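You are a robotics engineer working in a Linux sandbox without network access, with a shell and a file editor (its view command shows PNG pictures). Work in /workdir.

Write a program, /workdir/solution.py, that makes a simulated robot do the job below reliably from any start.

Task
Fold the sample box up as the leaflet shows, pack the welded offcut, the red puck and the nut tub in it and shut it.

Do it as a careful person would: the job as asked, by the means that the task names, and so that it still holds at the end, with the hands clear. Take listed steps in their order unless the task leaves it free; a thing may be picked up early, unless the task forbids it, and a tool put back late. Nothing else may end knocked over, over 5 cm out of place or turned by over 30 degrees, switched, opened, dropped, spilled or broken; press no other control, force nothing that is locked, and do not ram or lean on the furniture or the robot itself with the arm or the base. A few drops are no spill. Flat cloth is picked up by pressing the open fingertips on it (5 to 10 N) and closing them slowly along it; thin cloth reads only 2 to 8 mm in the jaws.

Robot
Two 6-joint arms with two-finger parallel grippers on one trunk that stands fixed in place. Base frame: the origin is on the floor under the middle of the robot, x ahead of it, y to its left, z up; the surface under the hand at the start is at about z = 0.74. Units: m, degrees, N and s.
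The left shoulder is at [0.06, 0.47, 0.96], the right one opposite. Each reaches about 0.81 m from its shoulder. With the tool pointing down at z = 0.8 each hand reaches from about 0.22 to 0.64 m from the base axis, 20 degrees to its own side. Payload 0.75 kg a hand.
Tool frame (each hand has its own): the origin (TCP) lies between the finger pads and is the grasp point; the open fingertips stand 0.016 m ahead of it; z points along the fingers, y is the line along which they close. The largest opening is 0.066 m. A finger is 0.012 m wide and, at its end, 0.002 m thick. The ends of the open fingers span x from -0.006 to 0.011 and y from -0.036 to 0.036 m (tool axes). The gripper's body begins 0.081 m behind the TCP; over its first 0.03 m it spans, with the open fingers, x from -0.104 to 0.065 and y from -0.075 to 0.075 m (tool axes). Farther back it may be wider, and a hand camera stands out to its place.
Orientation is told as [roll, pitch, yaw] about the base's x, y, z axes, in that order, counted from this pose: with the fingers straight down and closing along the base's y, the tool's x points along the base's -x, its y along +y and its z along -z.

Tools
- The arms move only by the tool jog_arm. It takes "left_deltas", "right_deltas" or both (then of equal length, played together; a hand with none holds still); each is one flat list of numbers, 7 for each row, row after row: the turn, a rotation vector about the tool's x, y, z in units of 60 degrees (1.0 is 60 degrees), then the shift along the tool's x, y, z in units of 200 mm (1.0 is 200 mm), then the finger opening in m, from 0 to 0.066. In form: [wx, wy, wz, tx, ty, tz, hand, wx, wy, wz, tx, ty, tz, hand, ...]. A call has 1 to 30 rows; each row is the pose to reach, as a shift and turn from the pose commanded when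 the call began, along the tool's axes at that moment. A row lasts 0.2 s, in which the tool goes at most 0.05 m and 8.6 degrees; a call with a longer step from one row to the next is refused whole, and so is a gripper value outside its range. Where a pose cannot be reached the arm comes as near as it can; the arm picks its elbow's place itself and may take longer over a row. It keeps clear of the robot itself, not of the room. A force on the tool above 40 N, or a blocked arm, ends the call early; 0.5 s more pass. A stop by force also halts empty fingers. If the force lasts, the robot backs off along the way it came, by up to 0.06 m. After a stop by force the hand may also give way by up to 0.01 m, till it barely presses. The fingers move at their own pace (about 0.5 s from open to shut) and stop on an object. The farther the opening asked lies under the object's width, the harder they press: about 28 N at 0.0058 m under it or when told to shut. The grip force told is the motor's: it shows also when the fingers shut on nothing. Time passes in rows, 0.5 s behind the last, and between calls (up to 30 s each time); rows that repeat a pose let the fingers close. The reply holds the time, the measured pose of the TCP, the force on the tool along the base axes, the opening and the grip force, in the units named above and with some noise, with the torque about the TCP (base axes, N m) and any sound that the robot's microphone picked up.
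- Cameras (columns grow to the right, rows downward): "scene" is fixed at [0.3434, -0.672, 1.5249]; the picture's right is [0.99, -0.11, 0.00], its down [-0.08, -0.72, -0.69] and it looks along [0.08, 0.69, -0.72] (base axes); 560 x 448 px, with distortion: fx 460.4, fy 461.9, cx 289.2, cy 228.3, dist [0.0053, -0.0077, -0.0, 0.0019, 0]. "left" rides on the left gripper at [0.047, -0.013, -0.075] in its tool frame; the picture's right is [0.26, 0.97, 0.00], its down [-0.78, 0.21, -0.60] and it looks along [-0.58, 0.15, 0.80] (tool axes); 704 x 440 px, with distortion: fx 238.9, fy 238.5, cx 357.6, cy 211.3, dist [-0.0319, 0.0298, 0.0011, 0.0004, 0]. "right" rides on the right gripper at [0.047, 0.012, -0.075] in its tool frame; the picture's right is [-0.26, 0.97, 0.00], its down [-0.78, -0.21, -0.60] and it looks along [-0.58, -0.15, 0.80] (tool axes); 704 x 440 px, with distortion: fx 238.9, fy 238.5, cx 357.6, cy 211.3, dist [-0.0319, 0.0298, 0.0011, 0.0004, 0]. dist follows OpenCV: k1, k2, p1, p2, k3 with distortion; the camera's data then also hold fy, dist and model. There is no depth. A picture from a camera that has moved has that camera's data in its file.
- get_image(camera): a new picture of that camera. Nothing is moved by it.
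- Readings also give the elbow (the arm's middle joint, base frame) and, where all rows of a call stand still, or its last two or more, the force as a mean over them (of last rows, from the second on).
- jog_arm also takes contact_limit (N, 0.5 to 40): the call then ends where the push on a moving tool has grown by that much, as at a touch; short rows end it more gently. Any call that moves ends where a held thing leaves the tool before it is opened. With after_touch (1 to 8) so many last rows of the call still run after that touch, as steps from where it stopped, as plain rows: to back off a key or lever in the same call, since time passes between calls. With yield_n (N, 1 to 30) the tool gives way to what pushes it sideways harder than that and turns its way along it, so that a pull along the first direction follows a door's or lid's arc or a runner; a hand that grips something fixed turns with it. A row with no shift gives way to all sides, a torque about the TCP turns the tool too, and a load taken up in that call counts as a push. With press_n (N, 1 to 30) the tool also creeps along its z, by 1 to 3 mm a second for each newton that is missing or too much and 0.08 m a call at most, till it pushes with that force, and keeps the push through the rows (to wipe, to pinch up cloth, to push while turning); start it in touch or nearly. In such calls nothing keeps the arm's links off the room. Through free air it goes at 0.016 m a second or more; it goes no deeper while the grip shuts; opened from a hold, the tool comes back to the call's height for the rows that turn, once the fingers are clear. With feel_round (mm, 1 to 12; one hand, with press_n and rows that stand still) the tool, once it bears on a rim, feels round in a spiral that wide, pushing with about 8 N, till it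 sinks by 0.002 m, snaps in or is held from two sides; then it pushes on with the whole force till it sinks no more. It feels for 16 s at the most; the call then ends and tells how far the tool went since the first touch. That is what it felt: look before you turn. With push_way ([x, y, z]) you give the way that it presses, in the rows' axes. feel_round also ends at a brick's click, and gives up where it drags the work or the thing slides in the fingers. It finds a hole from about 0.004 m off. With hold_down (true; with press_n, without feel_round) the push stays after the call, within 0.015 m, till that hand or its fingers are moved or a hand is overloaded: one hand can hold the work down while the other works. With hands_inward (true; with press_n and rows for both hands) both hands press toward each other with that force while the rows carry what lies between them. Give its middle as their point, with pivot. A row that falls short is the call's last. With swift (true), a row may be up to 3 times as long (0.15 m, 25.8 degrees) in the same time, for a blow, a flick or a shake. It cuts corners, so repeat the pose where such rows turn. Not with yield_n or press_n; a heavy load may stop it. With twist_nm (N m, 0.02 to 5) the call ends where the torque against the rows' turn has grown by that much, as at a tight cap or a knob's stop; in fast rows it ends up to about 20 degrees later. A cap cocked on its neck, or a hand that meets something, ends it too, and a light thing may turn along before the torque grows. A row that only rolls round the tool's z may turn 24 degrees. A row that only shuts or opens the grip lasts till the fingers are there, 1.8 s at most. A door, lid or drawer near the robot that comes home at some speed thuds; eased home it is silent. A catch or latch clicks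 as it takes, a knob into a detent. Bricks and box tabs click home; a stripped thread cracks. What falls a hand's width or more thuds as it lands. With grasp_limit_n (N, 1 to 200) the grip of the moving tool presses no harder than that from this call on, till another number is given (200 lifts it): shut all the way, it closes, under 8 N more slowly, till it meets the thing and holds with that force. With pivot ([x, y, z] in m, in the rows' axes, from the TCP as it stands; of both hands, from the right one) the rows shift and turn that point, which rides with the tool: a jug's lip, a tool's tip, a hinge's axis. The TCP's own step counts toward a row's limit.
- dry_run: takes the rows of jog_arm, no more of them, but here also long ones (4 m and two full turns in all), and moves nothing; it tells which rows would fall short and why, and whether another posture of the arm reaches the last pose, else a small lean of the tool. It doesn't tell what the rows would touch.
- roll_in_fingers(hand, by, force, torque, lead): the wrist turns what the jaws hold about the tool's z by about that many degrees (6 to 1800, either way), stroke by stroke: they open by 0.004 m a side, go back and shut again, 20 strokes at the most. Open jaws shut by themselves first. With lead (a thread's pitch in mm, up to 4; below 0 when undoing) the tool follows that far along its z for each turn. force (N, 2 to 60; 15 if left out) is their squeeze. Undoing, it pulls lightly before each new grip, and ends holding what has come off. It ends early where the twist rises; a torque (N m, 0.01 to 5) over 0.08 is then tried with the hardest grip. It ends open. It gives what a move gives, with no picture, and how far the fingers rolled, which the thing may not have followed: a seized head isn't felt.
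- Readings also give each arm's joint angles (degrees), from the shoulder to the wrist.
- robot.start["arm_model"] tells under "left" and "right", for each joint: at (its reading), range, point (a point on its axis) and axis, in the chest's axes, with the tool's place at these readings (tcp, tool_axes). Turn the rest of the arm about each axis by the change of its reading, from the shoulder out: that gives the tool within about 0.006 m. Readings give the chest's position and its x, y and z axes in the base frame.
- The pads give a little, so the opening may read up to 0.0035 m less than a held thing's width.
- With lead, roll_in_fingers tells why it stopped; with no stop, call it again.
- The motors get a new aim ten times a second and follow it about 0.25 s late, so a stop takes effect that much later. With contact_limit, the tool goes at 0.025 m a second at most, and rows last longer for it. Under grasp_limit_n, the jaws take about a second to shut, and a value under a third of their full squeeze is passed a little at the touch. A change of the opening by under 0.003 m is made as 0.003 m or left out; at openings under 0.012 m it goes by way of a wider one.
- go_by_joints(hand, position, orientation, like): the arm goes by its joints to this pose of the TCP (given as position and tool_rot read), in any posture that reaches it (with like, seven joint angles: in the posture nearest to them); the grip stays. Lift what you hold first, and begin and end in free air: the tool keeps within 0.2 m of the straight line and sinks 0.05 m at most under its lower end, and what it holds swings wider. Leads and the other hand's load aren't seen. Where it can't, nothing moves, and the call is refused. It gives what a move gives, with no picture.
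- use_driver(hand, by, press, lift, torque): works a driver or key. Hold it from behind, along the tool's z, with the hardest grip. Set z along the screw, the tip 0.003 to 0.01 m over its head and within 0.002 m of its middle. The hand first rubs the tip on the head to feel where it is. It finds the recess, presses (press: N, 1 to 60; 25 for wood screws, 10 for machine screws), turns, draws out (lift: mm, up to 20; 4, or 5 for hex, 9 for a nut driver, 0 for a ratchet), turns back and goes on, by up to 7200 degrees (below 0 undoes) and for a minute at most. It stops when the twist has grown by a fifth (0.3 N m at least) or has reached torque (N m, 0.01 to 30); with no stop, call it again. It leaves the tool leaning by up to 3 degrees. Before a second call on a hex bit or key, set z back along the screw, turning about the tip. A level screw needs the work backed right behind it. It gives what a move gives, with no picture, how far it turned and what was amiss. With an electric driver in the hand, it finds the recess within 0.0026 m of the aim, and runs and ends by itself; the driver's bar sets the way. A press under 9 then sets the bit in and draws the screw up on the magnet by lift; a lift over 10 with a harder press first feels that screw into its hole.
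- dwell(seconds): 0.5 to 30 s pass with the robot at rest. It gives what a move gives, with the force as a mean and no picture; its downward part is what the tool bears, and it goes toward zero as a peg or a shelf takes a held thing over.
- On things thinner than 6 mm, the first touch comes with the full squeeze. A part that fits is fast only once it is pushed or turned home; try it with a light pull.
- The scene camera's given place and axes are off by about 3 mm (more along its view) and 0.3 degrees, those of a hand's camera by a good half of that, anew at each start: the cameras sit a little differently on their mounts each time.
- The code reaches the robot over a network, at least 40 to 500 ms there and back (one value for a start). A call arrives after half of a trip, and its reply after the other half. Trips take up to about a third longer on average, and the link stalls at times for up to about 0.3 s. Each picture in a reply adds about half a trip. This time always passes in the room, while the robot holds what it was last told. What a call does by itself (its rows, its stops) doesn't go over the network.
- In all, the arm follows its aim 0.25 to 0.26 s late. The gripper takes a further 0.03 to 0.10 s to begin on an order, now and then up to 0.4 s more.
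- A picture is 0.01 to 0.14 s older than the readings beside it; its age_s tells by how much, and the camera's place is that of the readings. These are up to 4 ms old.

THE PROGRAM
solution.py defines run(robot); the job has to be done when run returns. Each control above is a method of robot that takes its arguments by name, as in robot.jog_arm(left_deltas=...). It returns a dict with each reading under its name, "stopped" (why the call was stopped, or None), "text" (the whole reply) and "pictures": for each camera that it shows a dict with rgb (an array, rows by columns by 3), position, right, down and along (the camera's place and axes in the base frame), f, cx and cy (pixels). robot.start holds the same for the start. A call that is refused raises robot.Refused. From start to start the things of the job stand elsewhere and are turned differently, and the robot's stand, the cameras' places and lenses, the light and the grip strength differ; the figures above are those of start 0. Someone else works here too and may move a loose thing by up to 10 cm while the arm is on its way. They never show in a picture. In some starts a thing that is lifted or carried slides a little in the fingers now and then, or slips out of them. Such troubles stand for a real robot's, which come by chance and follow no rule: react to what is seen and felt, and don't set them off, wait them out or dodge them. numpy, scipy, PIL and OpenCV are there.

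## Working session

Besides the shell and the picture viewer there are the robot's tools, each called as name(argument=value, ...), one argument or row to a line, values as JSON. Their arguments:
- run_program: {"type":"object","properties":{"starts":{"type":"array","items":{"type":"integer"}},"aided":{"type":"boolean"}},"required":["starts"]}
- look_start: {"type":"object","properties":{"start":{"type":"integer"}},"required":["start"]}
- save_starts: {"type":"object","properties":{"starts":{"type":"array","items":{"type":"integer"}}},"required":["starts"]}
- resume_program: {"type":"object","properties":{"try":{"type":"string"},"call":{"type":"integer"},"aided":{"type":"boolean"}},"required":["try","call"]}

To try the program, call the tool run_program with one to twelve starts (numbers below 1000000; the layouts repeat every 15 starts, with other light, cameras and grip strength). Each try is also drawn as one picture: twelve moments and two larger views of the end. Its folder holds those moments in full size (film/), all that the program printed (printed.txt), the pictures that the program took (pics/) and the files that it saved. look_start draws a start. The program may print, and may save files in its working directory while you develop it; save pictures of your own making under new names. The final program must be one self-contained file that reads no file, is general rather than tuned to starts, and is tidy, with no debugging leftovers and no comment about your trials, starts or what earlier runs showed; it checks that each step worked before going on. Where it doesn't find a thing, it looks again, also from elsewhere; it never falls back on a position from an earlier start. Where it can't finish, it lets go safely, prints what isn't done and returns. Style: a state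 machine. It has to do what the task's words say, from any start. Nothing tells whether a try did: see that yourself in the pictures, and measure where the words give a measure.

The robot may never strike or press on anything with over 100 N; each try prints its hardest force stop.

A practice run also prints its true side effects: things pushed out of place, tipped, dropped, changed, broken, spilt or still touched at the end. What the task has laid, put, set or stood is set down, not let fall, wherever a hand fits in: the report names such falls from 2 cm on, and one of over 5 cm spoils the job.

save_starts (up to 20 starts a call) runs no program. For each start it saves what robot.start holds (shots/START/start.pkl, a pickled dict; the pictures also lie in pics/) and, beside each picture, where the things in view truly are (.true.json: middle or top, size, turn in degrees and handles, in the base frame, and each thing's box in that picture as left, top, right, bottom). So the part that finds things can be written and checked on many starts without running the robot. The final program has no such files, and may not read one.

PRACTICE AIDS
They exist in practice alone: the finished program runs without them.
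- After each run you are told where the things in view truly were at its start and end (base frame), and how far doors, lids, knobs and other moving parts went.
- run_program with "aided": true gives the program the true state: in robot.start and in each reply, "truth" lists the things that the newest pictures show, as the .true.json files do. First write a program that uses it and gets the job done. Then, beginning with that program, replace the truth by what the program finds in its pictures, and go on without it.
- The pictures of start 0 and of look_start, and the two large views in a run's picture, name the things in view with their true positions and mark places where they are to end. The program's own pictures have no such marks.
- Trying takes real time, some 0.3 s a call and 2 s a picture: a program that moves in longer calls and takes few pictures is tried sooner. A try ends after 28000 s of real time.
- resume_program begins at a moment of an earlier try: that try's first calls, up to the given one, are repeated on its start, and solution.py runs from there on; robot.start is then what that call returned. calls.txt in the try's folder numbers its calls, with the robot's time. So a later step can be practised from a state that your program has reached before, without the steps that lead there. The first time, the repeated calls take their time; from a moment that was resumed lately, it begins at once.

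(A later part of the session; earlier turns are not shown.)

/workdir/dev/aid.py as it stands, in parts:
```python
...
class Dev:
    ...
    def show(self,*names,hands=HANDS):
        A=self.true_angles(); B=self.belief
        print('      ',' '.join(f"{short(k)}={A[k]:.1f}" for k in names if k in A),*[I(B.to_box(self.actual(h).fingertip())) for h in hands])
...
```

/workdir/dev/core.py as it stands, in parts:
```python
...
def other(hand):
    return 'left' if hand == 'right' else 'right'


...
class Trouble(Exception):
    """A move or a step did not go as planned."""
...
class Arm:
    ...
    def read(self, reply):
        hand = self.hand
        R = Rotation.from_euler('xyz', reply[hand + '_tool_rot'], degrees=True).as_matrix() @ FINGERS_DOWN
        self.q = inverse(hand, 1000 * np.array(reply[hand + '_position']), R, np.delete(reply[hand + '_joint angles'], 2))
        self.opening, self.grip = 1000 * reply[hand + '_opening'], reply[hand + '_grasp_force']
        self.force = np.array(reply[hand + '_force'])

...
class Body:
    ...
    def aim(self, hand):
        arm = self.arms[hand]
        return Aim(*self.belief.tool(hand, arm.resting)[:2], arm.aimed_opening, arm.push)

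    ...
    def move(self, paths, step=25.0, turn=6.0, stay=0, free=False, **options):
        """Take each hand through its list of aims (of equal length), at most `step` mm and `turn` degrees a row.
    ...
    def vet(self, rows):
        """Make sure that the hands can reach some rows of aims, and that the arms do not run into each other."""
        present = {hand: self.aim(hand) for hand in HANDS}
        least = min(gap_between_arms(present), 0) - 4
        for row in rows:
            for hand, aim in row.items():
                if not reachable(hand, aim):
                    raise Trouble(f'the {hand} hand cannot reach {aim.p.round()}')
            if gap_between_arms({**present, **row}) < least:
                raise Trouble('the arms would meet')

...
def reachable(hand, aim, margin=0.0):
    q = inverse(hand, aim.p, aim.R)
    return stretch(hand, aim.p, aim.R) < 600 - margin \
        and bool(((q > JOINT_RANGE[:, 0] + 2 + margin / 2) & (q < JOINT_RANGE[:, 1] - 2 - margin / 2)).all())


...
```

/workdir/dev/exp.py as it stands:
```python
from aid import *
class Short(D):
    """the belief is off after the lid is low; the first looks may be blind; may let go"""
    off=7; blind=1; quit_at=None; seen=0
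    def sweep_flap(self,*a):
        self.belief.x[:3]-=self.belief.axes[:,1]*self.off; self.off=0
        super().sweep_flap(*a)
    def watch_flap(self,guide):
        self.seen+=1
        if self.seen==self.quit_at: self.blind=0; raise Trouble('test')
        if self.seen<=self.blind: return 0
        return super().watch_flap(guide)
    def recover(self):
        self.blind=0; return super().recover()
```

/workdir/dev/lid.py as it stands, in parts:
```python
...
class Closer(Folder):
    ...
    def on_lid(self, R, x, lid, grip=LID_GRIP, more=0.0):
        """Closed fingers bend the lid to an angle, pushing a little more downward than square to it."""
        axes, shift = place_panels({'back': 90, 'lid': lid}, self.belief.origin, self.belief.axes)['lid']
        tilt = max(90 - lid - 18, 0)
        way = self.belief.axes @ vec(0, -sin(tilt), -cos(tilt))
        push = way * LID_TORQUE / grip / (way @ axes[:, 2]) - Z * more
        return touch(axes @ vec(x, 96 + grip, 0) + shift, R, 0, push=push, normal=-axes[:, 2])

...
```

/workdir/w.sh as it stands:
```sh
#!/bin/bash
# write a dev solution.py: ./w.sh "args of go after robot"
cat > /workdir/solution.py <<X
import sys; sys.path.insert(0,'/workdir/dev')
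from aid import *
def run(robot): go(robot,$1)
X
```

resume_program(
  try="086_start115",
  call=603,
  aided=true,
)

```text
start 115: the program ran to its end; ended at 1199 s after 38 calls; force stops 0; side effects: none; picture: runs/091_start115/film.png
truly, at the start (base frame, m): sample box middle [0.404, 0.152, 0.741], turned -160.0 degrees; welded offcut middle [0.351, -0.224, 0.751], turned 65.0 degrees; sample box inside top [0.405, 0.151, 0.743], turned -160.0 degrees; red puck middle [0.477, -0.282, 0.75], turned 1.0 degrees; nut tub middle [0.42, 0.345, 0.753], turned 13.0 degrees; sample box left front ear middle [0.474, 0.26, 0.741], turned to 0.0 degrees (shut 90.0, open 0.0); sample box inner wall middle [0.364, 0.266, 0.741], turned to 0.0 degrees (shut 90.0, open 0.0); sample box wall top middle [0.371, 0.246, 0.741], turned to -0.0 degrees (shut 90.0, open 0.0); sample box left side middle [0.501, 0.187, 0.741], turned to 0.0 degrees (shut 90.0, open 0.0); sample box right lid wing middle [0.368, -0.023, 0.741], turned to 0.0 degrees (shut 90.0, open 0.0); sample box front wall middle [0.378, 0.226, 0.741], turned to -0.0 degrees (shut 90.0, open 0.0); sample box lid flap middle [0.477, -0.054, 0.741], turned to 0.0 degrees (shut 90.0, open 0.0); sample box right back ear middle [0.334, 0.046, 0.741], turned to 0.0 degrees (shut 90.0, open 0.0); sample box lid middle [0.454, 0.011, 0.741], turned to -0.0 degrees (shut 90.0, open 0.0); sample box left back ear middle [0.526, 0.114, 0.741], turned to 0.0 degrees (shut 90.0, open 0.0); box leaflet middle [0.715, 0.141, 0.873], turned -93.0 degrees
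truly, at the end (base frame, m): sample box inside top [0.41, 0.021, 0.743], turned -158.0 degrees; sample box wall top middle [0.388, 0.074, 0.779], turned to 83.6 degrees (shut 90.0, open 0.0); sample box front wall middle [0.387, 0.077, 0.76], turned to 89.2 degrees (shut 90.0, open 0.0); sample box inner wall middle [0.39, 0.071, 0.761], turned to 95.2 degrees (shut 90.0, open 0.0); sample box lid flap middle [0.392, 0.067, 0.758], turned to 82.0 degrees (shut 90.0, open 0.0); sample box back wall middle [0.433, -0.033, 0.76], turned to 86.4 degrees (shut 90.0, open 0.0); sample box right lid wing middle [0.338, -0.013, 0.762], turned to 89.0 degrees (shut 90.0, open 0.0); sample box lid middle [0.412, 0.016, 0.775], turned to 97.1 degrees (shut 90.0, open 0.0); sample box right side middle [0.332, -0.009, 0.76], turned to 90.1 degrees (shut 90.0, open 0.0); sample box left side middle [0.487, 0.055, 0.76], turned to 89.9 degrees (shut 90.0, open 0.0)
truly, parts that move: sample box left front ear turns from 90 (shut) to 0 (open) degrees: 0 at the start, 0 to 89.5 on the way, 89.5 at the end; sample box inner wall turns from 90 (shut) to 0 (open) degrees: 0 at the start, 0 to 95.2 on the way, 95.2 at the end; sample box wall top turns from 90 (shut) to 0 (open) degrees: -0 at the start, -0 to 83.6 on the way, 83.6 at the end; sample box left side turns from 90 (shut) to 0 (open) degrees: 0 at the start, 0 to 89.9 on the way, 89.9 at the end; sample box right lid wing turns from 90 (shut) to 0 (open) degrees: 0 at the start, 0 to 89 on the way, 89 at the end; sample box front wall turns from 90 (shut) to 0 (open) degrees: -0 at the start, -0 to 89.2 on the way, 89.2 at the end; sample box lid flap turns from 90 (shut) to 0 (open) degrees: 0 at the start, 0 to 91.2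 on the way, 82 at the end; sample box right back ear turns from 90 (shut) to 0 (open) degrees: 0 at the start, 0 to 93.5 on the way, 89.3 at the end
```

```bash
cd /workdir; grep -v "^ *$" runs/091_start115/printed.txt | tail -24| cut -c1-170; sed -n '/^def reachable/,/^class Body/p' dev/core.py | head -170; sed -n 100,151p dev/steps.py
```

```text
== shut n=603 t=1130 cpu=0
  > shut the lid room 28: r 0 [-2 -6 -8] [0 4 -9]
[608] pressed: |l e[1 -1 0] o0
[612] back up: back=91 lid=10 |l e[1 -2 0] o0 |r e[-5 4 1] o0
[613] lid over: lid=42 |l e[1 -2 0] o0 |r e[-2 3 1] o0
[617] lid low: lid=62 |l e[1 -2 0] o0 |r e[-2 2 1] o0
[620] flap (-64, 63): lid=65 |l e[-1 5 1] o0 |r e[-3 5 0] o0
       back=90.9 lid=64.7 flap=47.7 [-1 -62 65] [-4 4 70]
[621] flap (-60, 54): |l e[-1 4 2] o0 |r e[-4 5 0] o0
       back=90.8 lid=65.5 flap=50.3 [-1 -59 57] [-4 3 69]
[622] flap (-53, 44): flap=71 |l e[-1 2 1] o0 |r e[-4 4 0] o0
       back=90.4 lid=66.7 flap=71.4 [-1 -53 47] [-4 2 68]
[623] flap (-45, 42): flap=86 |l e[-1 0 -1] o0 |r e[-5 5 1] o0
       back=90.1 lid=67.0 flap=86.1 [-1 -47 42] [-5 2 68]
       back=85.0 lid=89.1 flap=87.5 [1 -48 43] [-4 1 48]
[629] flap in: back=85 lid=89 BE-=89 |l e[-1 1 1] o0 |r e[-4 8 -2] o0
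[630] home: lid=97 flap=82 |r e[-3 8 -4] o0
[641] final: BE+=89
The box is folded, packed and shut.
def reachable(hand, aim, margin=0.0):
    q = inverse(hand, aim.p, aim.R)
    return stretch(hand, aim.p, aim.R) < 600 - margin \
        and bool(((q > JOINT_RANGE[:, 0] + 2 + margin / 2) & (q < JOINT_RANGE[:, 1] - 2 - margin / 2)).all())


# ---------------------------------------------------------------- room for the hands

FINGER_SPHERES = np.array([(x, s * y, z, r) for x, y, z, r in (
    (-1.5, 4.3, 4, 4), (6.5, 4.3, 4, 4), (-4.5, 7.7, -10, 6), (7.5, 7.7, -10, 6), (-8, 13, -30, 9.5), (8, 13, -30, 9.5), (0, 21, -57, 19))
    for s in (1, -1)])
BODY_SPHERES = np.array([(0, y, -97, 22) for y in (-55, -28, 0, 28, 55)]
                        + [(-84, 0, -104, 29), (-48, 0, -115, 24), (48, 0, -86, 24), (0, 0, -135, 36), (0, 0, -170, 36), (0, 0, -200, 40)], float)
HAND_SPHERES = np.r_[FINGER_SPHERES, BODY_SPHERES]
JAW_SIDE = np.r_[np.sign(FINGER_SPHERES[:, 1]), np.zeros(len(BODY_SPHERES))]
FOREARM_SHARES = np.linspace(0.16, 1, 6)
RADII = np.r_[HAND_SPHERES[:, 3], np.full(len(FOREARM_SHARES), 40)]
GAP_WORTH = np.where(RADII < 10, 4, 2)   # the fingers are placed more surely than the wrist


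def arm_spheres(hand, aim):
    """The gripper without the last of its fingertips, the wrist and the forearm, as rows of centre and radius."""
    centres = aim.p + (HAND_SPHERES[:, :3] + np.outer(JAW_SIDE, Y) * aim.opening / 2) @ aim.R.T
    wrist = aim.p - WRIST_TO_TCP * aim.R[:, 2]
    span, way = np.linalg.norm(wrist - SHOULDER[hand]), unit(wrist - SHOULDER[hand])
    bend = acos((UPPER_ARM ** 2 + span ** 2 - FOREARM ** 2) / (2 * UPPER_ARM * span))
    elbow = SHOULDER[hand] + UPPER_ARM * (way * cos(bend) + unit(Z - way * way[2]) * sin(bend))
    return np.c_[np.r_[centres, wrist + np.outer(FOREARM_SHARES, elbow - wrist)], RADII]


def gap_between_arms(aims):
    return gap_between(*(arm_spheres(hand, aims[hand]) for hand in HANDS))


def gaps(spheres, others):
    return (cdist(spheres[:, :3], others[:, :3]) - others[:, 3]).min(1, initial=np.inf) - spheres[:, 3]


def gap_between(spheres, others):
    return gaps(spheres, others).min()


def freedom(hand, aim, obstacles):
    """The least of the margins, in mm, that an aim leaves to the arm's limits, the table, the robot's plate and obstacles."""
    margin = 590 - stretch(hand, aim.p, aim.R)
    if margin <= 0:
        return margin
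    q = inverse(hand, aim.p, aim.R)
    spheres = arm_spheres(hand, aim)
    centres, radii = spheres[:, :3], spheres[:, 3]
    to_plate = np.hypot(np.maximum(centres[:, 0] - 177, 0), np.maximum(centres[:, 2] - 830, 0)) - radii
    return min(margin, (DEGREE_WORTH * np.minimum(q - EASY_RANGE[:, 0], EASY_RANGE[:, 1] - q)).min(), to_plate.min() - 18,
               3 * ((centres[:, 2] - radii)[12:].min() - TABLE - 6), (GAP_WORTH * gaps(spheres, obstacles)).min())


def tool_axes(across, lean=0.0, roll=0.0, flip=1):
    """Fingers that close along the level direction `across`, with the wrist first leaned along
    Z x across by `lean` and then rolled toward `across` by `roll`. Finger `flip` is on the side of `across`."""
    along = np.cross(Z, across)
    return rot(along * roll) @ frame(-Z * cos(lean) - along * sin(lean), flip * across)


def touch(point, R, opening, finger=0, push=(0, 0, 0), normal=Z):
    """The aim that brings the foremost corner of a fingertip to a point of a surface with that normal."""
    corners = np.array([(x, y * s, 0) for x in (-4.8, 4.8) for y in (0, 2.6) for s in ([finger] if finger else [1, -1])]) @ R.T
    return Aim.tip(point - normal * (corners @ normal).min(), R, opening, finger, push)
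        packed = [item.spheres(self.in_box(item.seat)) for item in self.items if item.seat is not None]
        return np.concatenate([points[points[:, 2] > TABLE + 12], *packed])

    def room(self, hand, aims, obstacles=NOTHING):
        """The least margin that some aims leave. Where a hand presses down, the table has to be
        under it; and between the aims, the forearm and the hand must not have to roll right round."""
        obstacles = np.r_[self.surroundings, obstacles]
        least, passed = np.inf, []
        for aim in aims:
            least = min(least, freedom(hand, aim, obstacles))
            if aim.push[2] < -8:
                least = min(least, 2 * (self.table.margin(aim.lowest_tip()) - 5))
            if least <= 0:
                return least
            passed.append(aim)
        return least if np.ptp([inverse(hand, aim.p, aim.R) for aim in passed], axis=0).max() < 200 else 0

    def choose(self, options, what):
        options = ranked((room, cost + self.chance.uniform(0, 8 * self.setbacks), plan) for room, cost, plan in options)
        if not options:
            raise Trouble(f'no room to {what}')
        self.tell(what, *options[0])  # dev
        return options[0][2]

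    # ---- through free air

    def way_round(self, hand, start, goal):
        """The aim half way between two others that keeps the arm clear of the other one."""
        middle = way_between(hand, start, goal, 1, 1)[1](0.5)
        obstacles = np.r_[self.surroundings, arm_spheres(other(hand), self.aim(other(hand)))]

        def gap(via):
            aims = [way_between(hand, *ends, 1, 1)[1](share) for ends in ((start, via), (goal, via)) for share in (0.3, 0.65, 1)]
            return min(15, *(gap_between(arm_spheres(hand, aim), obstacles) for aim in aims))
        back = unit((SHOULDER[hand] - middle.p) * [1, 1, 0])
        return max((within_reach(hand, middle.but(back * far + Z * high)) for far in (0, 50, 100) for high in (0, 50)), key=gap)

    def travel(self, goals):
        """Take the hands to the goals: up, across, and down."""
        height = self.card_points()[:, 2].max() + 45
        paths = {}
        for hand, goal in goals.items():
            up, over = (within_reach(hand, aim.but(Z * max(0, height - aim.lowest_tip()[2], TABLE + 60 - aim.lowest_tip()[2])))
                        for aim in (self.aim(hand).but(push=NO_PUSH), goal))
            paths[hand] = [up, self.way_round(hand, up, over), over, goal]
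        self.move(paths, step=32, turn=7, stay=1, free=True, grasp_limit_n=200)

    def park(self, *hands):
        goals = {hand: parked(hand) for hand in hands if np.linalg.norm(self.aim(hand).p - parked(hand).p) > 20}
        if goals:
            self.travel(goals)
```

```bash
cd /workdir; python3 - <<'E'
s=open('dev/core.py').read()
s=s.replace("""                if not reachable(hand, aim):
                    raise Trouble(f'the {hand} hand cannot reach {aim.p.round()}')""","""                if not reachable(hand, aim) and reachable(hand, present[hand]):
                    raise Trouble(f'the {hand} hand cannot reach {aim.p.round()}')""")
s=s.replace('''"""Make sure that the hands can reach some rows of aims, and that the arms do not run into each other."""''','''"""Make sure that some rows of aims neither take a hand beyond its reach nor the arms into each other."""''')
open('dev/core.py','w').write(s)
E
cat >> dev/exp.py <<'E'
class Again(D):
    done=False
    def sweep_flap(self,hand,x,R,G):
        if not self.done:
            self.done=True; self.move({hand:[self.on_lid(R,x,80,more=3)]},step=4,stay=1); self.show('back','lid','flap'); raise Trouble('test')
        super().sweep_flap(hand,x,R,G)
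E
sed -i 's/cls=Short,.*)$/cls=Again,most=3)/' solution.py; cat solution.py
```

```text
import sys; sys.path.insert(0,'/workdir/dev')
from exp import *
def run(robot): go(robot,'shut','086_start115/state_603.pkl',cls=Again,most=3)
```

resume_program(
  try="086_start115",
  call=603,
  aided=true,
)

```text
start 115: the program ran to its end; ended at 1257 s after 64 calls; force stops 0; side effects: none; picture: runs/092_start115/film.png
truly, at the start (base frame, m): sample box middle [0.404, 0.152, 0.741], turned -160.0 degrees; welded offcut middle [0.351, -0.224, 0.751], turned 65.0 degrees; sample box inside top [0.405, 0.151, 0.743], turned -160.0 degrees; red puck middle [0.477, -0.282, 0.75], turned 1.0 degrees; nut tub middle [0.42, 0.345, 0.753], turned 13.0 degrees; sample box left front ear middle [0.474, 0.26, 0.741], turned to 0.0 degrees (shut 90.0, open 0.0); sample box inner wall middle [0.364, 0.266, 0.741], turned to 0.0 degrees (shut 90.0, open 0.0); sample box wall top middle [0.371, 0.246, 0.741], turned to -0.0 degrees (shut 90.0, open 0.0); sample box left side middle [0.501, 0.187, 0.741], turned to 0.0 degrees (shut 90.0, open 0.0); sample box right lid wing middle [0.368, -0.023, 0.741], turned to 0.0 degrees (shut 90.0, open 0.0); sample box front wall middle [0.378, 0.226, 0.741], turned to -0.0 degrees (shut 90.0, open 0.0); sample box lid flap middle [0.477, -0.054, 0.741], turned to 0.0 degrees (shut 90.0, open 0.0); sample box right back ear middle [0.334, 0.046, 0.741], turned to 0.0 degrees (shut 90.0, open 0.0); sample box lid middle [0.454, 0.011, 0.741], turned to -0.0 degrees (shut 90.0, open 0.0); sample box left back ear middle [0.526, 0.114, 0.741], turned to 0.0 degrees (shut 90.0, open 0.0); box leaflet middle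 [0.715, 0.141, 0.873], turned -93.0 degrees
truly, at the end (base frame, m): sample box middle [0.409, 0.021, 0.741], turned -158.0 degrees; sample box inside top [0.41, 0.02, 0.743], turned -158.0 degrees; sample box wall top middle [0.388, 0.073, 0.779], turned to 84.7 degrees (shut 90.0, open 0.0); sample box front wall middle [0.386, 0.076, 0.76], turned to 89.3 degrees (shut 90.0, open 0.0); sample box inner wall middle [0.389, 0.07, 0.761], turned to 95.2 degrees (shut 90.0, open 0.0); sample box lid flap middle [0.391, 0.066, 0.759], turned to 81.1 degrees (shut 90.0, open 0.0); sample box back wall middle [0.432, -0.034, 0.76], turned to 86.3 degrees (shut 90.0, open 0.0); sample box right lid wing middle [0.337, -0.014, 0.762], turned to 88.9 degrees (shut 90.0, open 0.0); sample box lid middle [0.412, 0.015, 0.776], turned to 96.6 degrees (shut 90.0, open 0.0); sample box right side middle [0.331, -0.011, 0.76], turned to 90.1 degrees (shut 90.0, open 0.0); sample box left side middle [0.487, 0.053, 0.76], turned to 89.8 degrees (shut 90.0, open 0.0)
truly, parts that move: sample box left front ear turns from 90 (shut) to 0 (open) degrees: 0 at the start, 0 to 89.4 on the way, 89.4 at the end; sample box inner wall turns from 90 (shut) to 0 (open) degrees: 0 at the start, 0 to 95.2 on the way, 95.2 at the end; sample box wall top turns from 90 (shut) to 0 (open) degrees: -0 at the start, -0 to 84.7 on the way, 84.7 at the end; sample box left side turns from 90 (shut) to 0 (open) degrees: 0 at the start, 0 to 89.8 on the way, 89.8 at the end; sample box right lid wing turns from 90 (shut) to 0 (open) degrees: 0 at the start, 0 to 88.9 on the way, 88.9 at the end; sample box front wall turns from 90 (shut) to 0 (open) degrees: -0 at the start, -0 to 89.3 on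 the way, 89.3 at the end; sample box lid flap turns from 90 (shut) to 0 (open) degrees: 0 at the start, 0 to 93.2 on the way, 81.1 at the end; sample box right back ear turns from 90 (shut) to 0 (open) degrees: 0 at the start, 0 to 93.5 on the way, 89.3 at the end
```

```bash
cd /workdir; grep -v "^ *$" runs/092_start115/printed.txt | tail -32| cut -c1-170
./w.sh "most=6"
```

```text
[608] pressed: |l e[1 -1 0] o0
[612] back up: back=91 lid=9 |l e[1 -1 0] o0 |r e[-4 5 2] o0
[613] lid over: lid=40 |l e[1 -2 0] o0 |r e[-2 3 2] o0
[617] lid low: lid=61 |l e[1 -2 0] o0 |r e[-3 1 2] o0
       back=90.8 lid=76.7 flap=47.7 [-1 -97 57] [-3 -4 55]
shut: test
== recover n=618 t=1164 cpu=2
   items fcut in[47 -7 179] e[-1 -2] puck in[-5 24 180] e[1 -2]  tub in[-45 -7 0] e[0 -3]
[631] recovered: back=52 lid=42 flap=39
== shut n=631 t=1184 cpu=15
  > shut the lid room 28: r 0 [-2 -6 -8] [0 4 -9]
[635] pressed: |l e[0 -2 0] o0
[639] back up: back=77 lid=57 |l e[0 -2 0] o0 |r e[-4 1 0] o0
[640] lid over: lid=66 |l e[0 -2 0] o0 |r e[4 -6 -1] o0
[644] lid low: back=82 lid=75 |l e[1 -1 -1] o0 |r e[0 -2 0] o0
[647] flap (-63, 59): flap=44 BE-=91 |l e[0 1 1] o0 |r e[0 -2 -2] o0
       back=81.8 lid=76.1 flap=44.5 [0 -64 61] [0 -3 68]
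[648] flap (-60, 50): flap=60 BE+=91 |l e[0 1 1] o0 |r e[0 -1 -2] o0
       back=81.7 lid=76.8 flap=59.6 [0 -61 53] [0 -3 67]
[649] flap (-53, 43): flap=80 |l e[0 2 2] o0 |r e[0 -1 -1] o0
       back=81.6 lid=77.0 flap=80.5 [0 -53 45] [0 -3 67]
[650] flap (-45, 42): flap=93 |l e[0 -1 -1] o0 |r e[0 0 0] o0
       back=81.6 lid=77.1 flap=93.2 [0 -48 42] [0 -3 67]
[651] watched: |l e[0 -1 -1] o0 |r e[0 0 0] o0
       back=81.6 lid=77.1 flap=93.2 [0 -47 42] [0 -3 67]
[653] watched: lid=84 flap=89(94) |l e[1 -1 -4] o0 |r e[0 2 -2] o0
       back=83.8 lid=84.2 flap=88.7 [0 -51 39] [-2 -6 56]
       back=84.8 lid=88.7 flap=87.6 [3 -49 43] [-1 -6 49]
[655] flap in: back=85 lid=89 |l e[1 1 0] o0 |r e[-1 2 -2] o0
[656] home: lid=96 flap=82 |r e[0 2 -3] o0
[667] final:
The box is folded, packed and shut.
```

run_program(
  starts=[118,119,120,121,122,123,124,125,126,127,128,129],
  aided=true,
)

```text
start 118: the program ran to its end; ended at 1492 s after 663 calls; force stops 0; side effects: none; picture: runs/093_start118/film.png
truly, at the start (base frame, m): sample box middle [0.418, -0.005, 0.741], turned -11.0 degrees; welded offcut middle [0.452, -0.307, 0.751], turned 140.0 degrees; sample box inside top [0.418, -0.004, 0.743], turned -11.0 degrees; red puck middle [0.405, -0.23, 0.75], turned -86.0 degrees; nut tub middle [0.454, 0.294, 0.753], turned -41.0 degrees; sample box left back ear middle [0.333, 0.09, 0.741], turned to 0.0 degrees (shut 90.0, open 0.0); sample box left lid wing middle [0.357, 0.163, 0.741], turned to 0.0 degrees (shut 90.0, open 0.0); sample box left side middle [0.317, 0.015, 0.741], turned to 0.0 degrees (shut 90.0, open 0.0); sample box back wall middle [0.433, 0.071, 0.741], turned to -0.0 degrees (shut 90.0, open 0.0); sample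 box lid middle [0.448, 0.142, 0.741], turned to -0.0 degrees (shut 90.0, open 0.0); sample box left front ear middle [0.302, -0.062, 0.741], turned to 0.0 degrees (shut 90.0, open 0.0); sample box lid flap middle [0.461, 0.209, 0.741], turned to 0.0 degrees (shut 90.0, open 0.0); sample box inner wall middle [0.394, -0.124, 0.741], turned to 0.0 degrees (shut 90.0, open 0.0); sample box front wall middle [0.402, -0.081, 0.741], turned to -0.0 degrees (shut 90.0, open 0.0); sample box wall top middle [0.398, -0.103, 0.741], turned to -0.0 degrees (shut 90.0, open 0.0); sample box right back ear middle [0.533, 0.05, 0.741], turned to 0.0 degrees (shut 90.0, open 0.0)
truly, at the end (base frame, m): sample box inside top [0.412, -0.013, 0.743], turned -22.0 degrees; sample box wall top middle [0.391, -0.067, 0.779], turned to 82.0 degrees (shut 90.0, open 0.0); sample box front wall middle [0.39, -0.07, 0.76], turned to 89.2 degrees (shut 90.0, open 0.0); sample box inner wall middle [0.392, -0.063, 0.761], turned to 96.8 degrees (shut 90.0, open 0.0); sample box left back ear middle [0.374, 0.06, 0.76], turned to 89.3 degrees (shut 90.0, open 0.0); sample box lid flap middle [0.394, -0.059, 0.758], turned to 82.2 degrees (shut 90.0, open 0.0); sample box back wall middle [0.434, 0.041, 0.76], turned to 86.5 degrees (shut 90.0, open 0.0); sample box left lid wing middle [0.34, 0.02, 0.762], turned to 90.3 degrees (shut 90.0, open 0.0); sample box left side middle [0.334, 0.016, 0.76], turned to 90.1 degrees (shut 90.0, open 0.0); sample box lid middle [0.414, -0.008, 0.775], turned to 96.9 degrees (shut 90.0, open 0.0); sample box right side middle [0.49, -0.046, 0.76], turned to 89.9 degrees (shut 90.0, open 0.0); scrap tray middle [0.395, -0.67, 0.754], turned -90.0 degrees
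truly, parts that move: sample box left back ear turns from 90 (shut) to 0 (open) degrees: 0 at the start, -6.3 to 172 on the way, 89.3 at the end; sample box left lid wing turns from 90 (shut) to 0 (open) degrees: 0 at the start, 0 to 172 on the way, 90.3 at the end; sample box left side turns from 90 (shut) to 0 (open) degrees: 0 at the start, -0.7 to 137.4 on the way, 90.1 at the end; sample box back wall turns from 90 (shut) to 0 (open) degrees: -0 at the start, -8 to 91 on the way, 86.5 at the end; sample box lid turns from 90 (shut) to 0 (open) degrees: -0 at the start, -3 to 96.9 on the way, 96.9 at the end; sample box left front ear turns from 90 (shut) to 0 (open) degrees: 0 at the start, -53.7 to 150.7 on the way, 89.5 at the end; sample box lid flap turns from 90 (shut) to 0 (open) degrees: 0 at the start, 0 to 105.7 on the way, 82.2 at the end; sample box inner wall turns from 90 (shut) to 0 (open) degrees: 0 at the start, -0.8 to 109.3 on the way, 96.8 at the end

start 119: the program ran to its end; ended at 1229 s after 649 calls; force stops 0; side effects: none; picture: runs/093_start119/film.png
truly, at the start (base frame, m): sample box middle [0.405, -0.04, 0.741], turned -19.0 degrees; welded offcut middle [0.337, -0.244, 0.751], turned 103.0 degrees; sample box inside top [0.406, -0.039, 0.743], turned -19.0 degrees; red puck middle [0.446, -0.245, 0.75], turned 137.0 degrees; nut tub middle [0.442, 0.289, 0.753], turned -36.0 degrees; sample box inner wall middle [0.365, -0.155, 0.741], turned to 0.0 degrees (shut 90.0, open 0.0); sample box left back ear middle [0.334, 0.066, 0.741], turned to 0.0 degrees (shut 90.0, open 0.0); sample box wall top middle [0.372, -0.134, 0.741], turned to -0.0 degrees (shut 90.0, open 0.0); sample box left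 lid wing middle [0.368, 0.134, 0.741], turned to 0.0 degrees (shut 90.0, open 0.0); sample box right front ear middle [0.476, -0.149, 0.741], turned to -0.0 degrees (shut 90.0, open 0.0); sample box front wall middle [0.379, -0.114, 0.741], turned to -0.0 degrees (shut 90.0, open 0.0); sample box left side middle [0.308, -0.006, 0.741], turned to 0.0 degrees (shut 90.0, open 0.0); sample box lid middle [0.455, 0.101, 0.741], turned to -0.0 degrees (shut 90.0, open 0.0); sample box back wall middle [0.431, 0.033, 0.741], turned to -0.0 degrees (shut 90.0, open 0.0); sample box lid flap middle [0.478, 0.165, 0.741], turned to 0.0 degrees (shut 90.0, open 0.0); sample box left front ear middle [0.283, -0.08, 0.741], turned to 0.0 degrees (shut 90.0, open 0.0)
truly, at the end (base frame, m): sample box inside top [0.411, -0.017, 0.743], turned -22.0 degrees; sample box wall top middle [0.389, -0.071, 0.779], turned to 83.7 degrees (shut 90.0, open 0.0); sample box front wall middle [0.388, -0.074, 0.76], turned to 89.2 degrees (shut 90.0, open 0.0); sample box inner wall middle [0.391, -0.067, 0.761], turned to 95.2 degrees (shut 90.0, open 0.0); sample box left back ear middle [0.374, 0.057, 0.76], turned to 89.2 degrees (shut 90.0, open 0.0); sample box lid flap middle [0.393, -0.063, 0.758], turned to 82.5 degrees (shut 90.0, open 0.0); sample box back wall middle [0.433, 0.037, 0.76], turned to 86.8 degrees (shut 90.0, open 0.0); sample box left lid wing middle [0.339, 0.016, 0.762], turned to 90.2 degrees (shut 90.0, open 0.0); sample box left side middle [0.333, 0.013, 0.76], turned to 89.8 degrees (shut 90.0, open 0.0); sample box lid middle [0.413, -0.012, 0.775], turned to 96.6 degrees (shut 90.0, open 0.0); sample box right side middle [0.488, -0.051, 0.76], turned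 to 89.9 degrees (shut 90.0, open 0.0); scrap tray middle [0.395, -0.67, 0.754], turned -90.0 degrees
truly, parts that move: sample box inner wall turns from 90 (shut) to 0 (open) degrees: 0 at the start, -0.5 to 109.2 on the way, 95.2 at the end; sample box left back ear turns from 90 (shut) to 0 (open) degrees: 0 at the start, -7.6 to 172 on the way, 89.2 at the end; sample box wall top turns from 90 (shut) to 0 (open) degrees: -0 at the start, -0.4 to 98.1 on the way, 83.7 at the end; sample box left lid wing turns from 90 (shut) to 0 (open) degrees: 0 at the start, 0 to 172 on the way, 90.2 at the end; sample box right front ear turns from 90 (shut) to 0 (open) degrees: -0 at the start, -2.3 to 159.3 on the way, 89.5 at the end; sample box front wall turns from 90 (shut) to 0 (open) degrees: -0 at the start, -0 to 91.3 on the way, 89.2 at the end; sample box left side turns from 90 (shut) to 0 (open) degrees: 0 at the start, -1.8 to 138.1 on the way, 89.8 at the end; sample box lid turns from 90 (shut) to 0 (open) degrees: -0 at the start, -0.3 to 96.6 on the way, 96.6 at the end

start 120: the program ran to its end; ended at 1313 s after 748 calls; force stops 0; side effects: none; picture: runs/093_start120/film.png
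truly, at the start (base frame, m): sample box middle [0.497, 0.087, 0.741], turned 167.0 degrees; welded offcut middle [0.389, -0.325, 0.751], turned -49.0 degrees; sample box inside top [0.497, 0.086, 0.743], turned 167.0 degrees; red puck middle [0.405, -0.226, 0.75], turned 108.0 degrees; nut tub middle [0.389, 0.312, 0.753], turned -104.0 degrees; sample box right lid wing middle [0.374, -0.041, 0.741], turned to 0.0 degrees (shut 90.0, open 0.0); sample box lid flap middle [0.45, -0.126, 0.741], turned to 0.0 degrees (shut 90.0, open 0.0); sample box lid middle [0.465, -0.059, 0.741], turned to -0.0 degrees (shut 90.0, open 0.0); sample box right back ear middle [0.381, 0.035, 0.741], turned to 0.0 degrees (shut 90.0, open 0.0); sample box right side middle [0.397, 0.11, 0.741], turned to 0.0 degrees (shut 90.0, open 0.0); sample box right front ear middle [0.415, 0.186, 0.741], turned to -0.0 degrees (shut 90.0, open 0.0); sample box back wall middle [0.481, 0.012, 0.741], turned to -0.0 degrees (shut 90.0, open 0.0); sample box left lid wing middle [0.555, -0.082, 0.741], turned to 0.0 degrees (shut 90.0, open 0.0); sample box front wall middle [0.514, 0.163, 0.741], turned to -0.0 degrees (shut 90.0, open 0.0); sample box wall top middle [0.519, 0.185, 0.741], turned to -0.0 degrees (shut 90.0, open 0.0); sample box inner wall middle [0.524, 0.206, 0.741], turned to 0.0 degrees (shut 90.0, open 0.0)
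truly, at the end (base frame, m): sample box inside top [0.411, 0.021, 0.743], turned -157.0 degrees; sample box wall top middle [0.388, 0.074, 0.779], turned to 85.2 degrees (shut 90.0, open 0.0); sample box front wall middle [0.387, 0.077, 0.76], turned to 89.2 degrees (shut 90.0, open 0.0); sample box inner wall middle [0.39, 0.071, 0.761], turned to 93.6 degrees (shut 90.0, open 0.0); sample box lid flap middle [0.391, 0.066, 0.759], turned to 82.6 degrees (shut 90.0, open 0.0); sample box right lid wing middle [0.339, -0.014, 0.762], turned to 90.5 degrees (shut 90.0, open 0.0); sample box back wall middle [0.433, -0.033, 0.76], turned to 86.3 degrees (shut 90.0, open 0.0); sample box right side middle [0.333, -0.01, 0.76], turned to 90.0 degrees (shut 90.0, open 0.0); sample box lid middle [0.413, 0.016, 0.776], turned to 96.4 degrees (shut 90.0, open 0.0); sample box left side middle [0.487, 0.055, 0.76], turned to 89.7 degrees (shut 90.0, open 0.0)
truly, parts that move: sample box right lid wing turns from 90 (shut) to 0 (open) degrees: 0 at the start, 0 to 172 on the way, 90.5 at the end; sample box lid flap turns from 90 (shut) to 0 (open) degrees: 0 at the start, 0 to 106.2 on the way, 82.6 at the end; sample box lid turns from 90 (shut) to 0 (open) degrees: -0 at the start, -2.9 to 96.4 on the way, 96.4 at the end; sample box right back ear turns from 90 (shut) to 0 (open) degrees: 0 at the start, -8.9 to 172 on the way, 89.2 at the end; sample box right side turns from 90 (shut) to 0 (open) degrees: 0 at the start, -2.1 to 138.8 on the way, 90 at the end; sample box right front ear turns from 90 (shut) to 0 (open) degrees: -0 at the start, -53.4 to 150 on the way, 89.4 at the end; sample box back wall turns from 90 (shut) to 0 (open) degrees: -0 at the start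, -8.4 to 90.9 on the way, 86.3 at the end; sample box left lid wing turns from 90 (shut) to 0 (open) degrees: 0 at the start, 0 to 172 on the way, 91.6 at the end

start 121: the program ran to its end; ended at 1270 s after 674 calls; force stops 0; side effects: none; picture: runs/093_start121/film.png
truly, at the start (base frame, m): sample box middle [0.441, 0.147, 0.741], turned 34.0 degrees; welded offcut middle [0.423, -0.087, 0.751], turned -68.0 degrees; sample box inside top [0.44, 0.148, 0.743], turned 34.0 degrees; red puck middle [0.566, -0.064, 0.75], turned 170.0 degrees; nut tub middle [0.31, 0.002, 0.753], turned -92.0 degrees; sample box back wall middle [0.398, 0.212, 0.741], turned to -0.0 degrees (shut 90.0, open 0.0); sample box lid middle [0.358, 0.272, 0.741], turned to -0.0 degrees (shut 90.0, open 0.0); sample box left lid wing middle [0.279, 0.222, 0.741], turned to 0.0 degrees (shut 90.0, open 0.0); sample box left back ear middle [0.314, 0.154, 0.741], turned to 0.0 degrees (shut 90.0, open 0.0); sample box lid flap middle [0.32, 0.328, 0.741], turned to 0.0 degrees (shut 90.0, open 0.0); sample box right lid wing middle [0.433, 0.326, 0.741], turned to 0.0 degrees (shut 90.0, open 0.0); sample box left side middle [0.356, 0.09, 0.741], turned to 0.0 degrees (shut 90.0, open 0.0); sample box right back ear middle [0.483, 0.268, 0.741], turned to 0.0 degrees (shut 90.0, open 0.0); sample box left front ear middle [0.4, 0.025, 0.741], turned to 0.0 degrees (shut 90.0, open 0.0); sample box right side middle [0.527, 0.204, 0.741], turned to 0.0 degrees (shut 90.0, open 0.0); sample box front wall middle [0.485, 0.082, 0.741], turned to -0.0 degrees (shut 90.0, open 0.0)
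truly, at the end (base frame, m): sample box inside top [0.411, -0.02, 0.743], turned -22.0 degrees; sample box wall top middle [0.389, -0.074, 0.779], turned to 82.1 degrees (shut 90.0, open 0.0); box leaflet middle [0.622, 0.407, 0.873], turned -41.0 degrees; sample box front wall middle [0.387, -0.077, 0.76], turned to 89.2 degrees (shut 90.0, open 0.0); sample box inner wall middle [0.39, -0.07, 0.761], turned to 96.7 degrees (shut 90.0, open 0.0); sample box lid flap middle [0.392, -0.066, 0.758], turned to 81.9 degrees (shut 90.0, open 0.0); sample box left back ear middle [0.373, 0.054, 0.76], turned to 89.2 degrees (shut 90.0, open 0.0); sample box back wall middle [0.433, 0.034, 0.76], turned to 86.3 degrees (shut 90.0, open 0.0); sample box left lid wing middle [0.339, 0.014, 0.762], turned to 90.2 degrees (shut 90.0, open 0.0); sample box lid middle [0.413, -0.015, 0.775], turned to 97.2 degrees (shut 90.0, open 0.0); sample box right side middle [0.488, -0.054, 0.76], turned to 89.9 degrees (shut 90.0, open 0.0); sample box left side middle [0.332, 0.01, 0.76], turned to 90.2 degrees (shut 90.0, open 0.0); sample box right lid wing middle [0.486, -0.047, 0.762], turned to 87.0 degrees (shut 90.0, open 0.0)
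truly, parts that move: sample box back wall turns from 90 (shut) to 0 (open) degrees: -0 at the start, -9.6 to 90.8 on the way, 86.3 at the end; sample box lid turns from 90 (shut) to 0 (open) degrees: -0 at the start, -3.9 to 97.2 on the way, 97.2 at the end; sample box left lid wing turns from 90 (shut) to 0 (open) degrees: 0 at the start, 0 to 172 on the way, 90.2 at the end; sample box left back ear turns from 90 (shut) to 0 (open) degrees: 0 at the start, -11.1 to 170.5 on the way, 89.2 at the end; sample box lid flap turns from 90 (shut) to 0 (open) degrees: 0 at the start, 0 to 102.2 on the way, 81.9 at the end; sample box right lid wing turns from 90 (shut) to 0 (open) degrees: 0 at the start, 0 to 156.7 on the way, 87 at the end; sample box left side turns from 90 (shut) to 0 (open) degrees: 0 at the start, -1.9 to 139.7 on the way, 90.2 at the end; sample box right back ear turns from 90 (shut) to 0 (open) degrees: 0 at the start, 0 to 172 on the way, 89.4 at the end

start 122: the program ran to its end; ended at 1444 s after 693 calls; force stops 0; side effects: none; picture: runs/093_start122/film.png
truly, at the start (base frame, m): sample box middle [0.377, 0.057, 0.741], turned 161.0 degrees; welded offcut middle [0.304, -0.361, 0.751], turned 99.0 degrees; sample box inside top [0.377, 0.055, 0.743], turned 161.0 degrees; red puck middle [0.383, -0.244, 0.75], turned 92.0 degrees; nut tub middle [0.313, 0.297, 0.753], turned 27.0 degrees; sample box left lid wing middle [0.415, -0.118, 0.741], turned to 0.0 degrees (shut 90.0, open 0.0); sample box lid flap middle [0.306, -0.149, 0.741], turned to 0.0 degrees (shut 90.0, open 0.0); sample box lid middle [0.328, -0.085, 0.741], turned to -0.0 degrees (shut 90.0, open 0.0); sample box right side middle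 [0.28, 0.091, 0.741], turned to 0.0 degrees (shut 90.0, open 0.0); sample box front wall middle [0.403, 0.13, 0.741], turned to -0.0 degrees (shut 90.0, open 0.0); sample box right front ear middle [0.307, 0.165, 0.741], turned to -0.0 degrees (shut 90.0, open 0.0); sample box left back ear middle [0.449, -0.049, 0.741], turned to 0.0 degrees (shut 90.0, open 0.0); sample box wall top middle [0.41, 0.151, 0.741], turned to -0.0 degrees (shut 90.0, open 0.0); sample box inner wall middle [0.417, 0.171, 0.741], turned to 0.0 degrees (shut 90.0, open 0.0); sample box back wall middle [0.352, -0.017, 0.741], turned to -0.0 degrees (shut 90.0, open 0.0); sample box right back ear middle [0.256, 0.018, 0.741], turned to 0.0 degrees (shut 90.0, open 0.0)
truly, at the end (base frame, m): sample box middle [0.411, 0.021, 0.741], turned -157.0 degrees; welded offcut middle [0.365, 0.008, 0.754], turned -156.0 degrees; sample box inside top [0.412, 0.02, 0.743], turned -157.0 degrees; red puck middle [0.382, -0.297, 0.75], turned 92.0 degrees; nut tub middle [0.313, 0.297, 0.753], turned 27.0 degrees; sample box right lid wing middle [0.384, -0.12, 0.814], turned to 89.4 degrees (shut 90.0, open 0.0); sample box lid flap middle [0.475, -0.131, 0.852], turned to 55.5 degrees (shut 90.0, open 0.0); sample box lid middle [0.46, -0.096, 0.802], turned to 0.8 degrees (shut 90.0, open 0.0); sample box wall top middle [0.39, 0.073, 0.779], turned to 84.3 degrees (shut 90.0, open 0.0); sample box front wall middle [0.388, 0.076, 0.76], turned to 89.2 degrees (shut 90.0, open 0.0); sample box inner wall middle [0.391, 0.069, 0.761], turned to 94.6 degrees (shut 90.0, open 0.0); sample box right back ear middle [0.374, -0.053, 0.76], turned to 94.0 degrees (shut 90.0, open 0.0); sample box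 left lid wing middle [0.53, -0.06, 0.814], turned to 95.6 degrees (shut 90.0, open 0.0); sample box back wall middle [0.44, -0.046, 0.754], turned to 41.2 degrees (shut 90.0, open 0.0); sample box right side middle [0.334, -0.011, 0.76], turned to 89.6 degrees (shut 90.0, open 0.0); sample box left side middle [0.489, 0.054, 0.76], turned to 88.4 degrees (shut 90.0, open 0.0)
truly, parts that move: sample box left lid wing turns from 90 (shut) to 0 (open) degrees: 0 at the start, 0 to 172 on the way, 95.6 at the end; sample box lid flap turns from 90 (shut) to 0 (open) degrees: 0 at the start, 0 to 105.6 on the way, 55.5 at the end; sample box lid turns from 90 (shut) to 0 (open) degrees: -0 at the start, -3.3 to 10.5 on the way, 0.8 at the end; sample box right side turns from 90 (shut) to 0 (open) degrees: 0 at the start, -1.2 to 141 on the way, 89.6 at the end; sample box front wall turns from 90 (shut) to 0 (open) degrees: -0 at the start, -0 to 91.7 on the way, 89.2 at the end; sample box right front ear turns from 90 (shut) to 0 (open) degrees: -0 at the start, -52.3 to 148.3 on the way, 89.4 at the end; sample box left back ear turns from 90 (shut) to 0 (open) degrees: 0 at the start, 0 to 172 on the way, 93.9 at the end; sample box wall top turns from 90 (shut) to 0 (open) degrees: -0 at the start, -0.8 to 98.9 on the way, 84.3 at the end

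start 123: the program ran to its end; ended at 1227 s after 671 calls; force stops 0; side effects: none; picture: runs/093_start123/film.png
truly, at the start (base frame, m): sample box middle [0.378, -0.015, 0.741], turned -14.0 degrees; welded offcut middle [0.29, -0.258, 0.751], turned -110.0 degrees; sample box inside top [0.378, -0.014, 0.743], turned -14.0 degrees; red puck middle [0.565, -0.258, 0.75], turned 38.0 degrees; nut tub middle [0.324, 0.311, 0.753], turned -18.0 degrees; sample box left lid wing middle [0.324, 0.155, 0.741], turned to 0.0 degrees (shut 90.0, open 0.0); sample box left back ear middle [0.297, 0.084, 0.741], turned to 0.0 degrees (shut 90.0, open 0.0); sample box lid middle [0.414, 0.131, 0.741], turned to -0.0 degrees (shut 90.0, open 0.0); sample box back wall middle [0.396, 0.06, 0.741], turned to -0.0 degrees (shut 90.0, open 0.0); sample box lid flap middle [0.43, 0.197, 0.741], turned to 0.0 degrees (shut 90.0, open 0.0); sample box left side middle [0.278, 0.009, 0.741], turned to 0.0 degrees (shut 90.0, open 0.0); sample box inner wall middle [0.349, -0.133, 0.741], turned to 0.0 degrees (shut 90.0, open 0.0); sample box wall top middle [0.354, -0.112, 0.741], turned to -0.0 degrees (shut 90.0, open 0.0); sample box right front ear middle [0.458, -0.116, 0.741], turned to -0.0 degrees (shut 90.0, open 0.0); sample box front wall middle [0.359, -0.091, 0.741], turned to -0.0 degrees (shut 90.0, open 0.0); sample box right lid wing middle [0.504, 0.111, 0.741], turned to 0.0 degrees (shut 90.0, open 0.0)
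truly, at the end (base frame, m): sample box inside top [0.41, -0.018, 0.743], turned -23.0 degrees; sample box wall top middle [0.388, -0.071, 0.779], turned to 81.4 degrees (shut 90.0, open 0.0); sample box front wall middle [0.387, -0.074, 0.76], turned to 89.2 degrees (shut 90.0, open 0.0); sample box inner wall middle [0.389, -0.068, 0.761], turned to 97.3 degrees (shut 90.0, open 0.0); sample box lid flap middle [0.391, -0.063, 0.758], turned to 82.0 degrees (shut 90.0, open 0.0); sample box left back ear middle [0.373, 0.056, 0.76], turned to 89.2 degrees (shut 90.0, open 0.0); sample box back wall middle [0.433, 0.036, 0.76], turned to 86.4 degrees (shut 90.0, open 0.0); sample box left lid wing middle [0.338, 0.016, 0.762], turned to 90.6 degrees (shut 90.0, open 0.0); sample box lid middle [0.412, -0.013, 0.775], turned to 97.1 degrees (shut 90.0, open 0.0); sample box left side middle [0.332, 0.013, 0.76], turned to 90.0 degrees (shut 90.0, open 0.0); sample box right side middle [0.487, -0.052, 0.76], turned to 89.9 degrees (shut 90.0, open 0.0)
truly, parts that move: sample box left lid wing turns from 90 (shut) to 0 (open) degrees: 0 at the start, 0 to 172 on the way, 90.6 at the end; sample box left back ear turns from 90 (shut) to 0 (open) degrees: 0 at the start, -13.4 to 171.4 on the way, 89.2 at the end; sample box lid turns from 90 (shut) to 0 (open) degrees: -0 at the start, -4 to 97.1 on the way, 97.1 at the end; sample box back wall turns from 90 (shut) to 0 (open) degrees: -0 at the start, -9.4 to 90.8 on the way, 86.4 at the end; sample box lid flap turns from 90 (shut) to 0 (open) degrees: 0 at the start, 0 to 98.8 on the way, 82 at the end; sample box left side turns from 90 (shut) to 0 (open) degrees: 0 at the start, -0.5 to 140.8 on the way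, 90 at the end; sample box inner wall turns from 90 (shut) to 0 (open) degrees: 0 at the start, -0.8 to 109.7 on the way, 97.3 at the end; sample box wall top turns from 90 (shut) to 0 (open) degrees: -0 at the start, -0.6 to 98.3 on the way, 81.4 at the end

start 124: the program ran to its end; ended at 1274 s after 684 calls; force stops 0; side effects: none; picture: runs/093_start124/film.png
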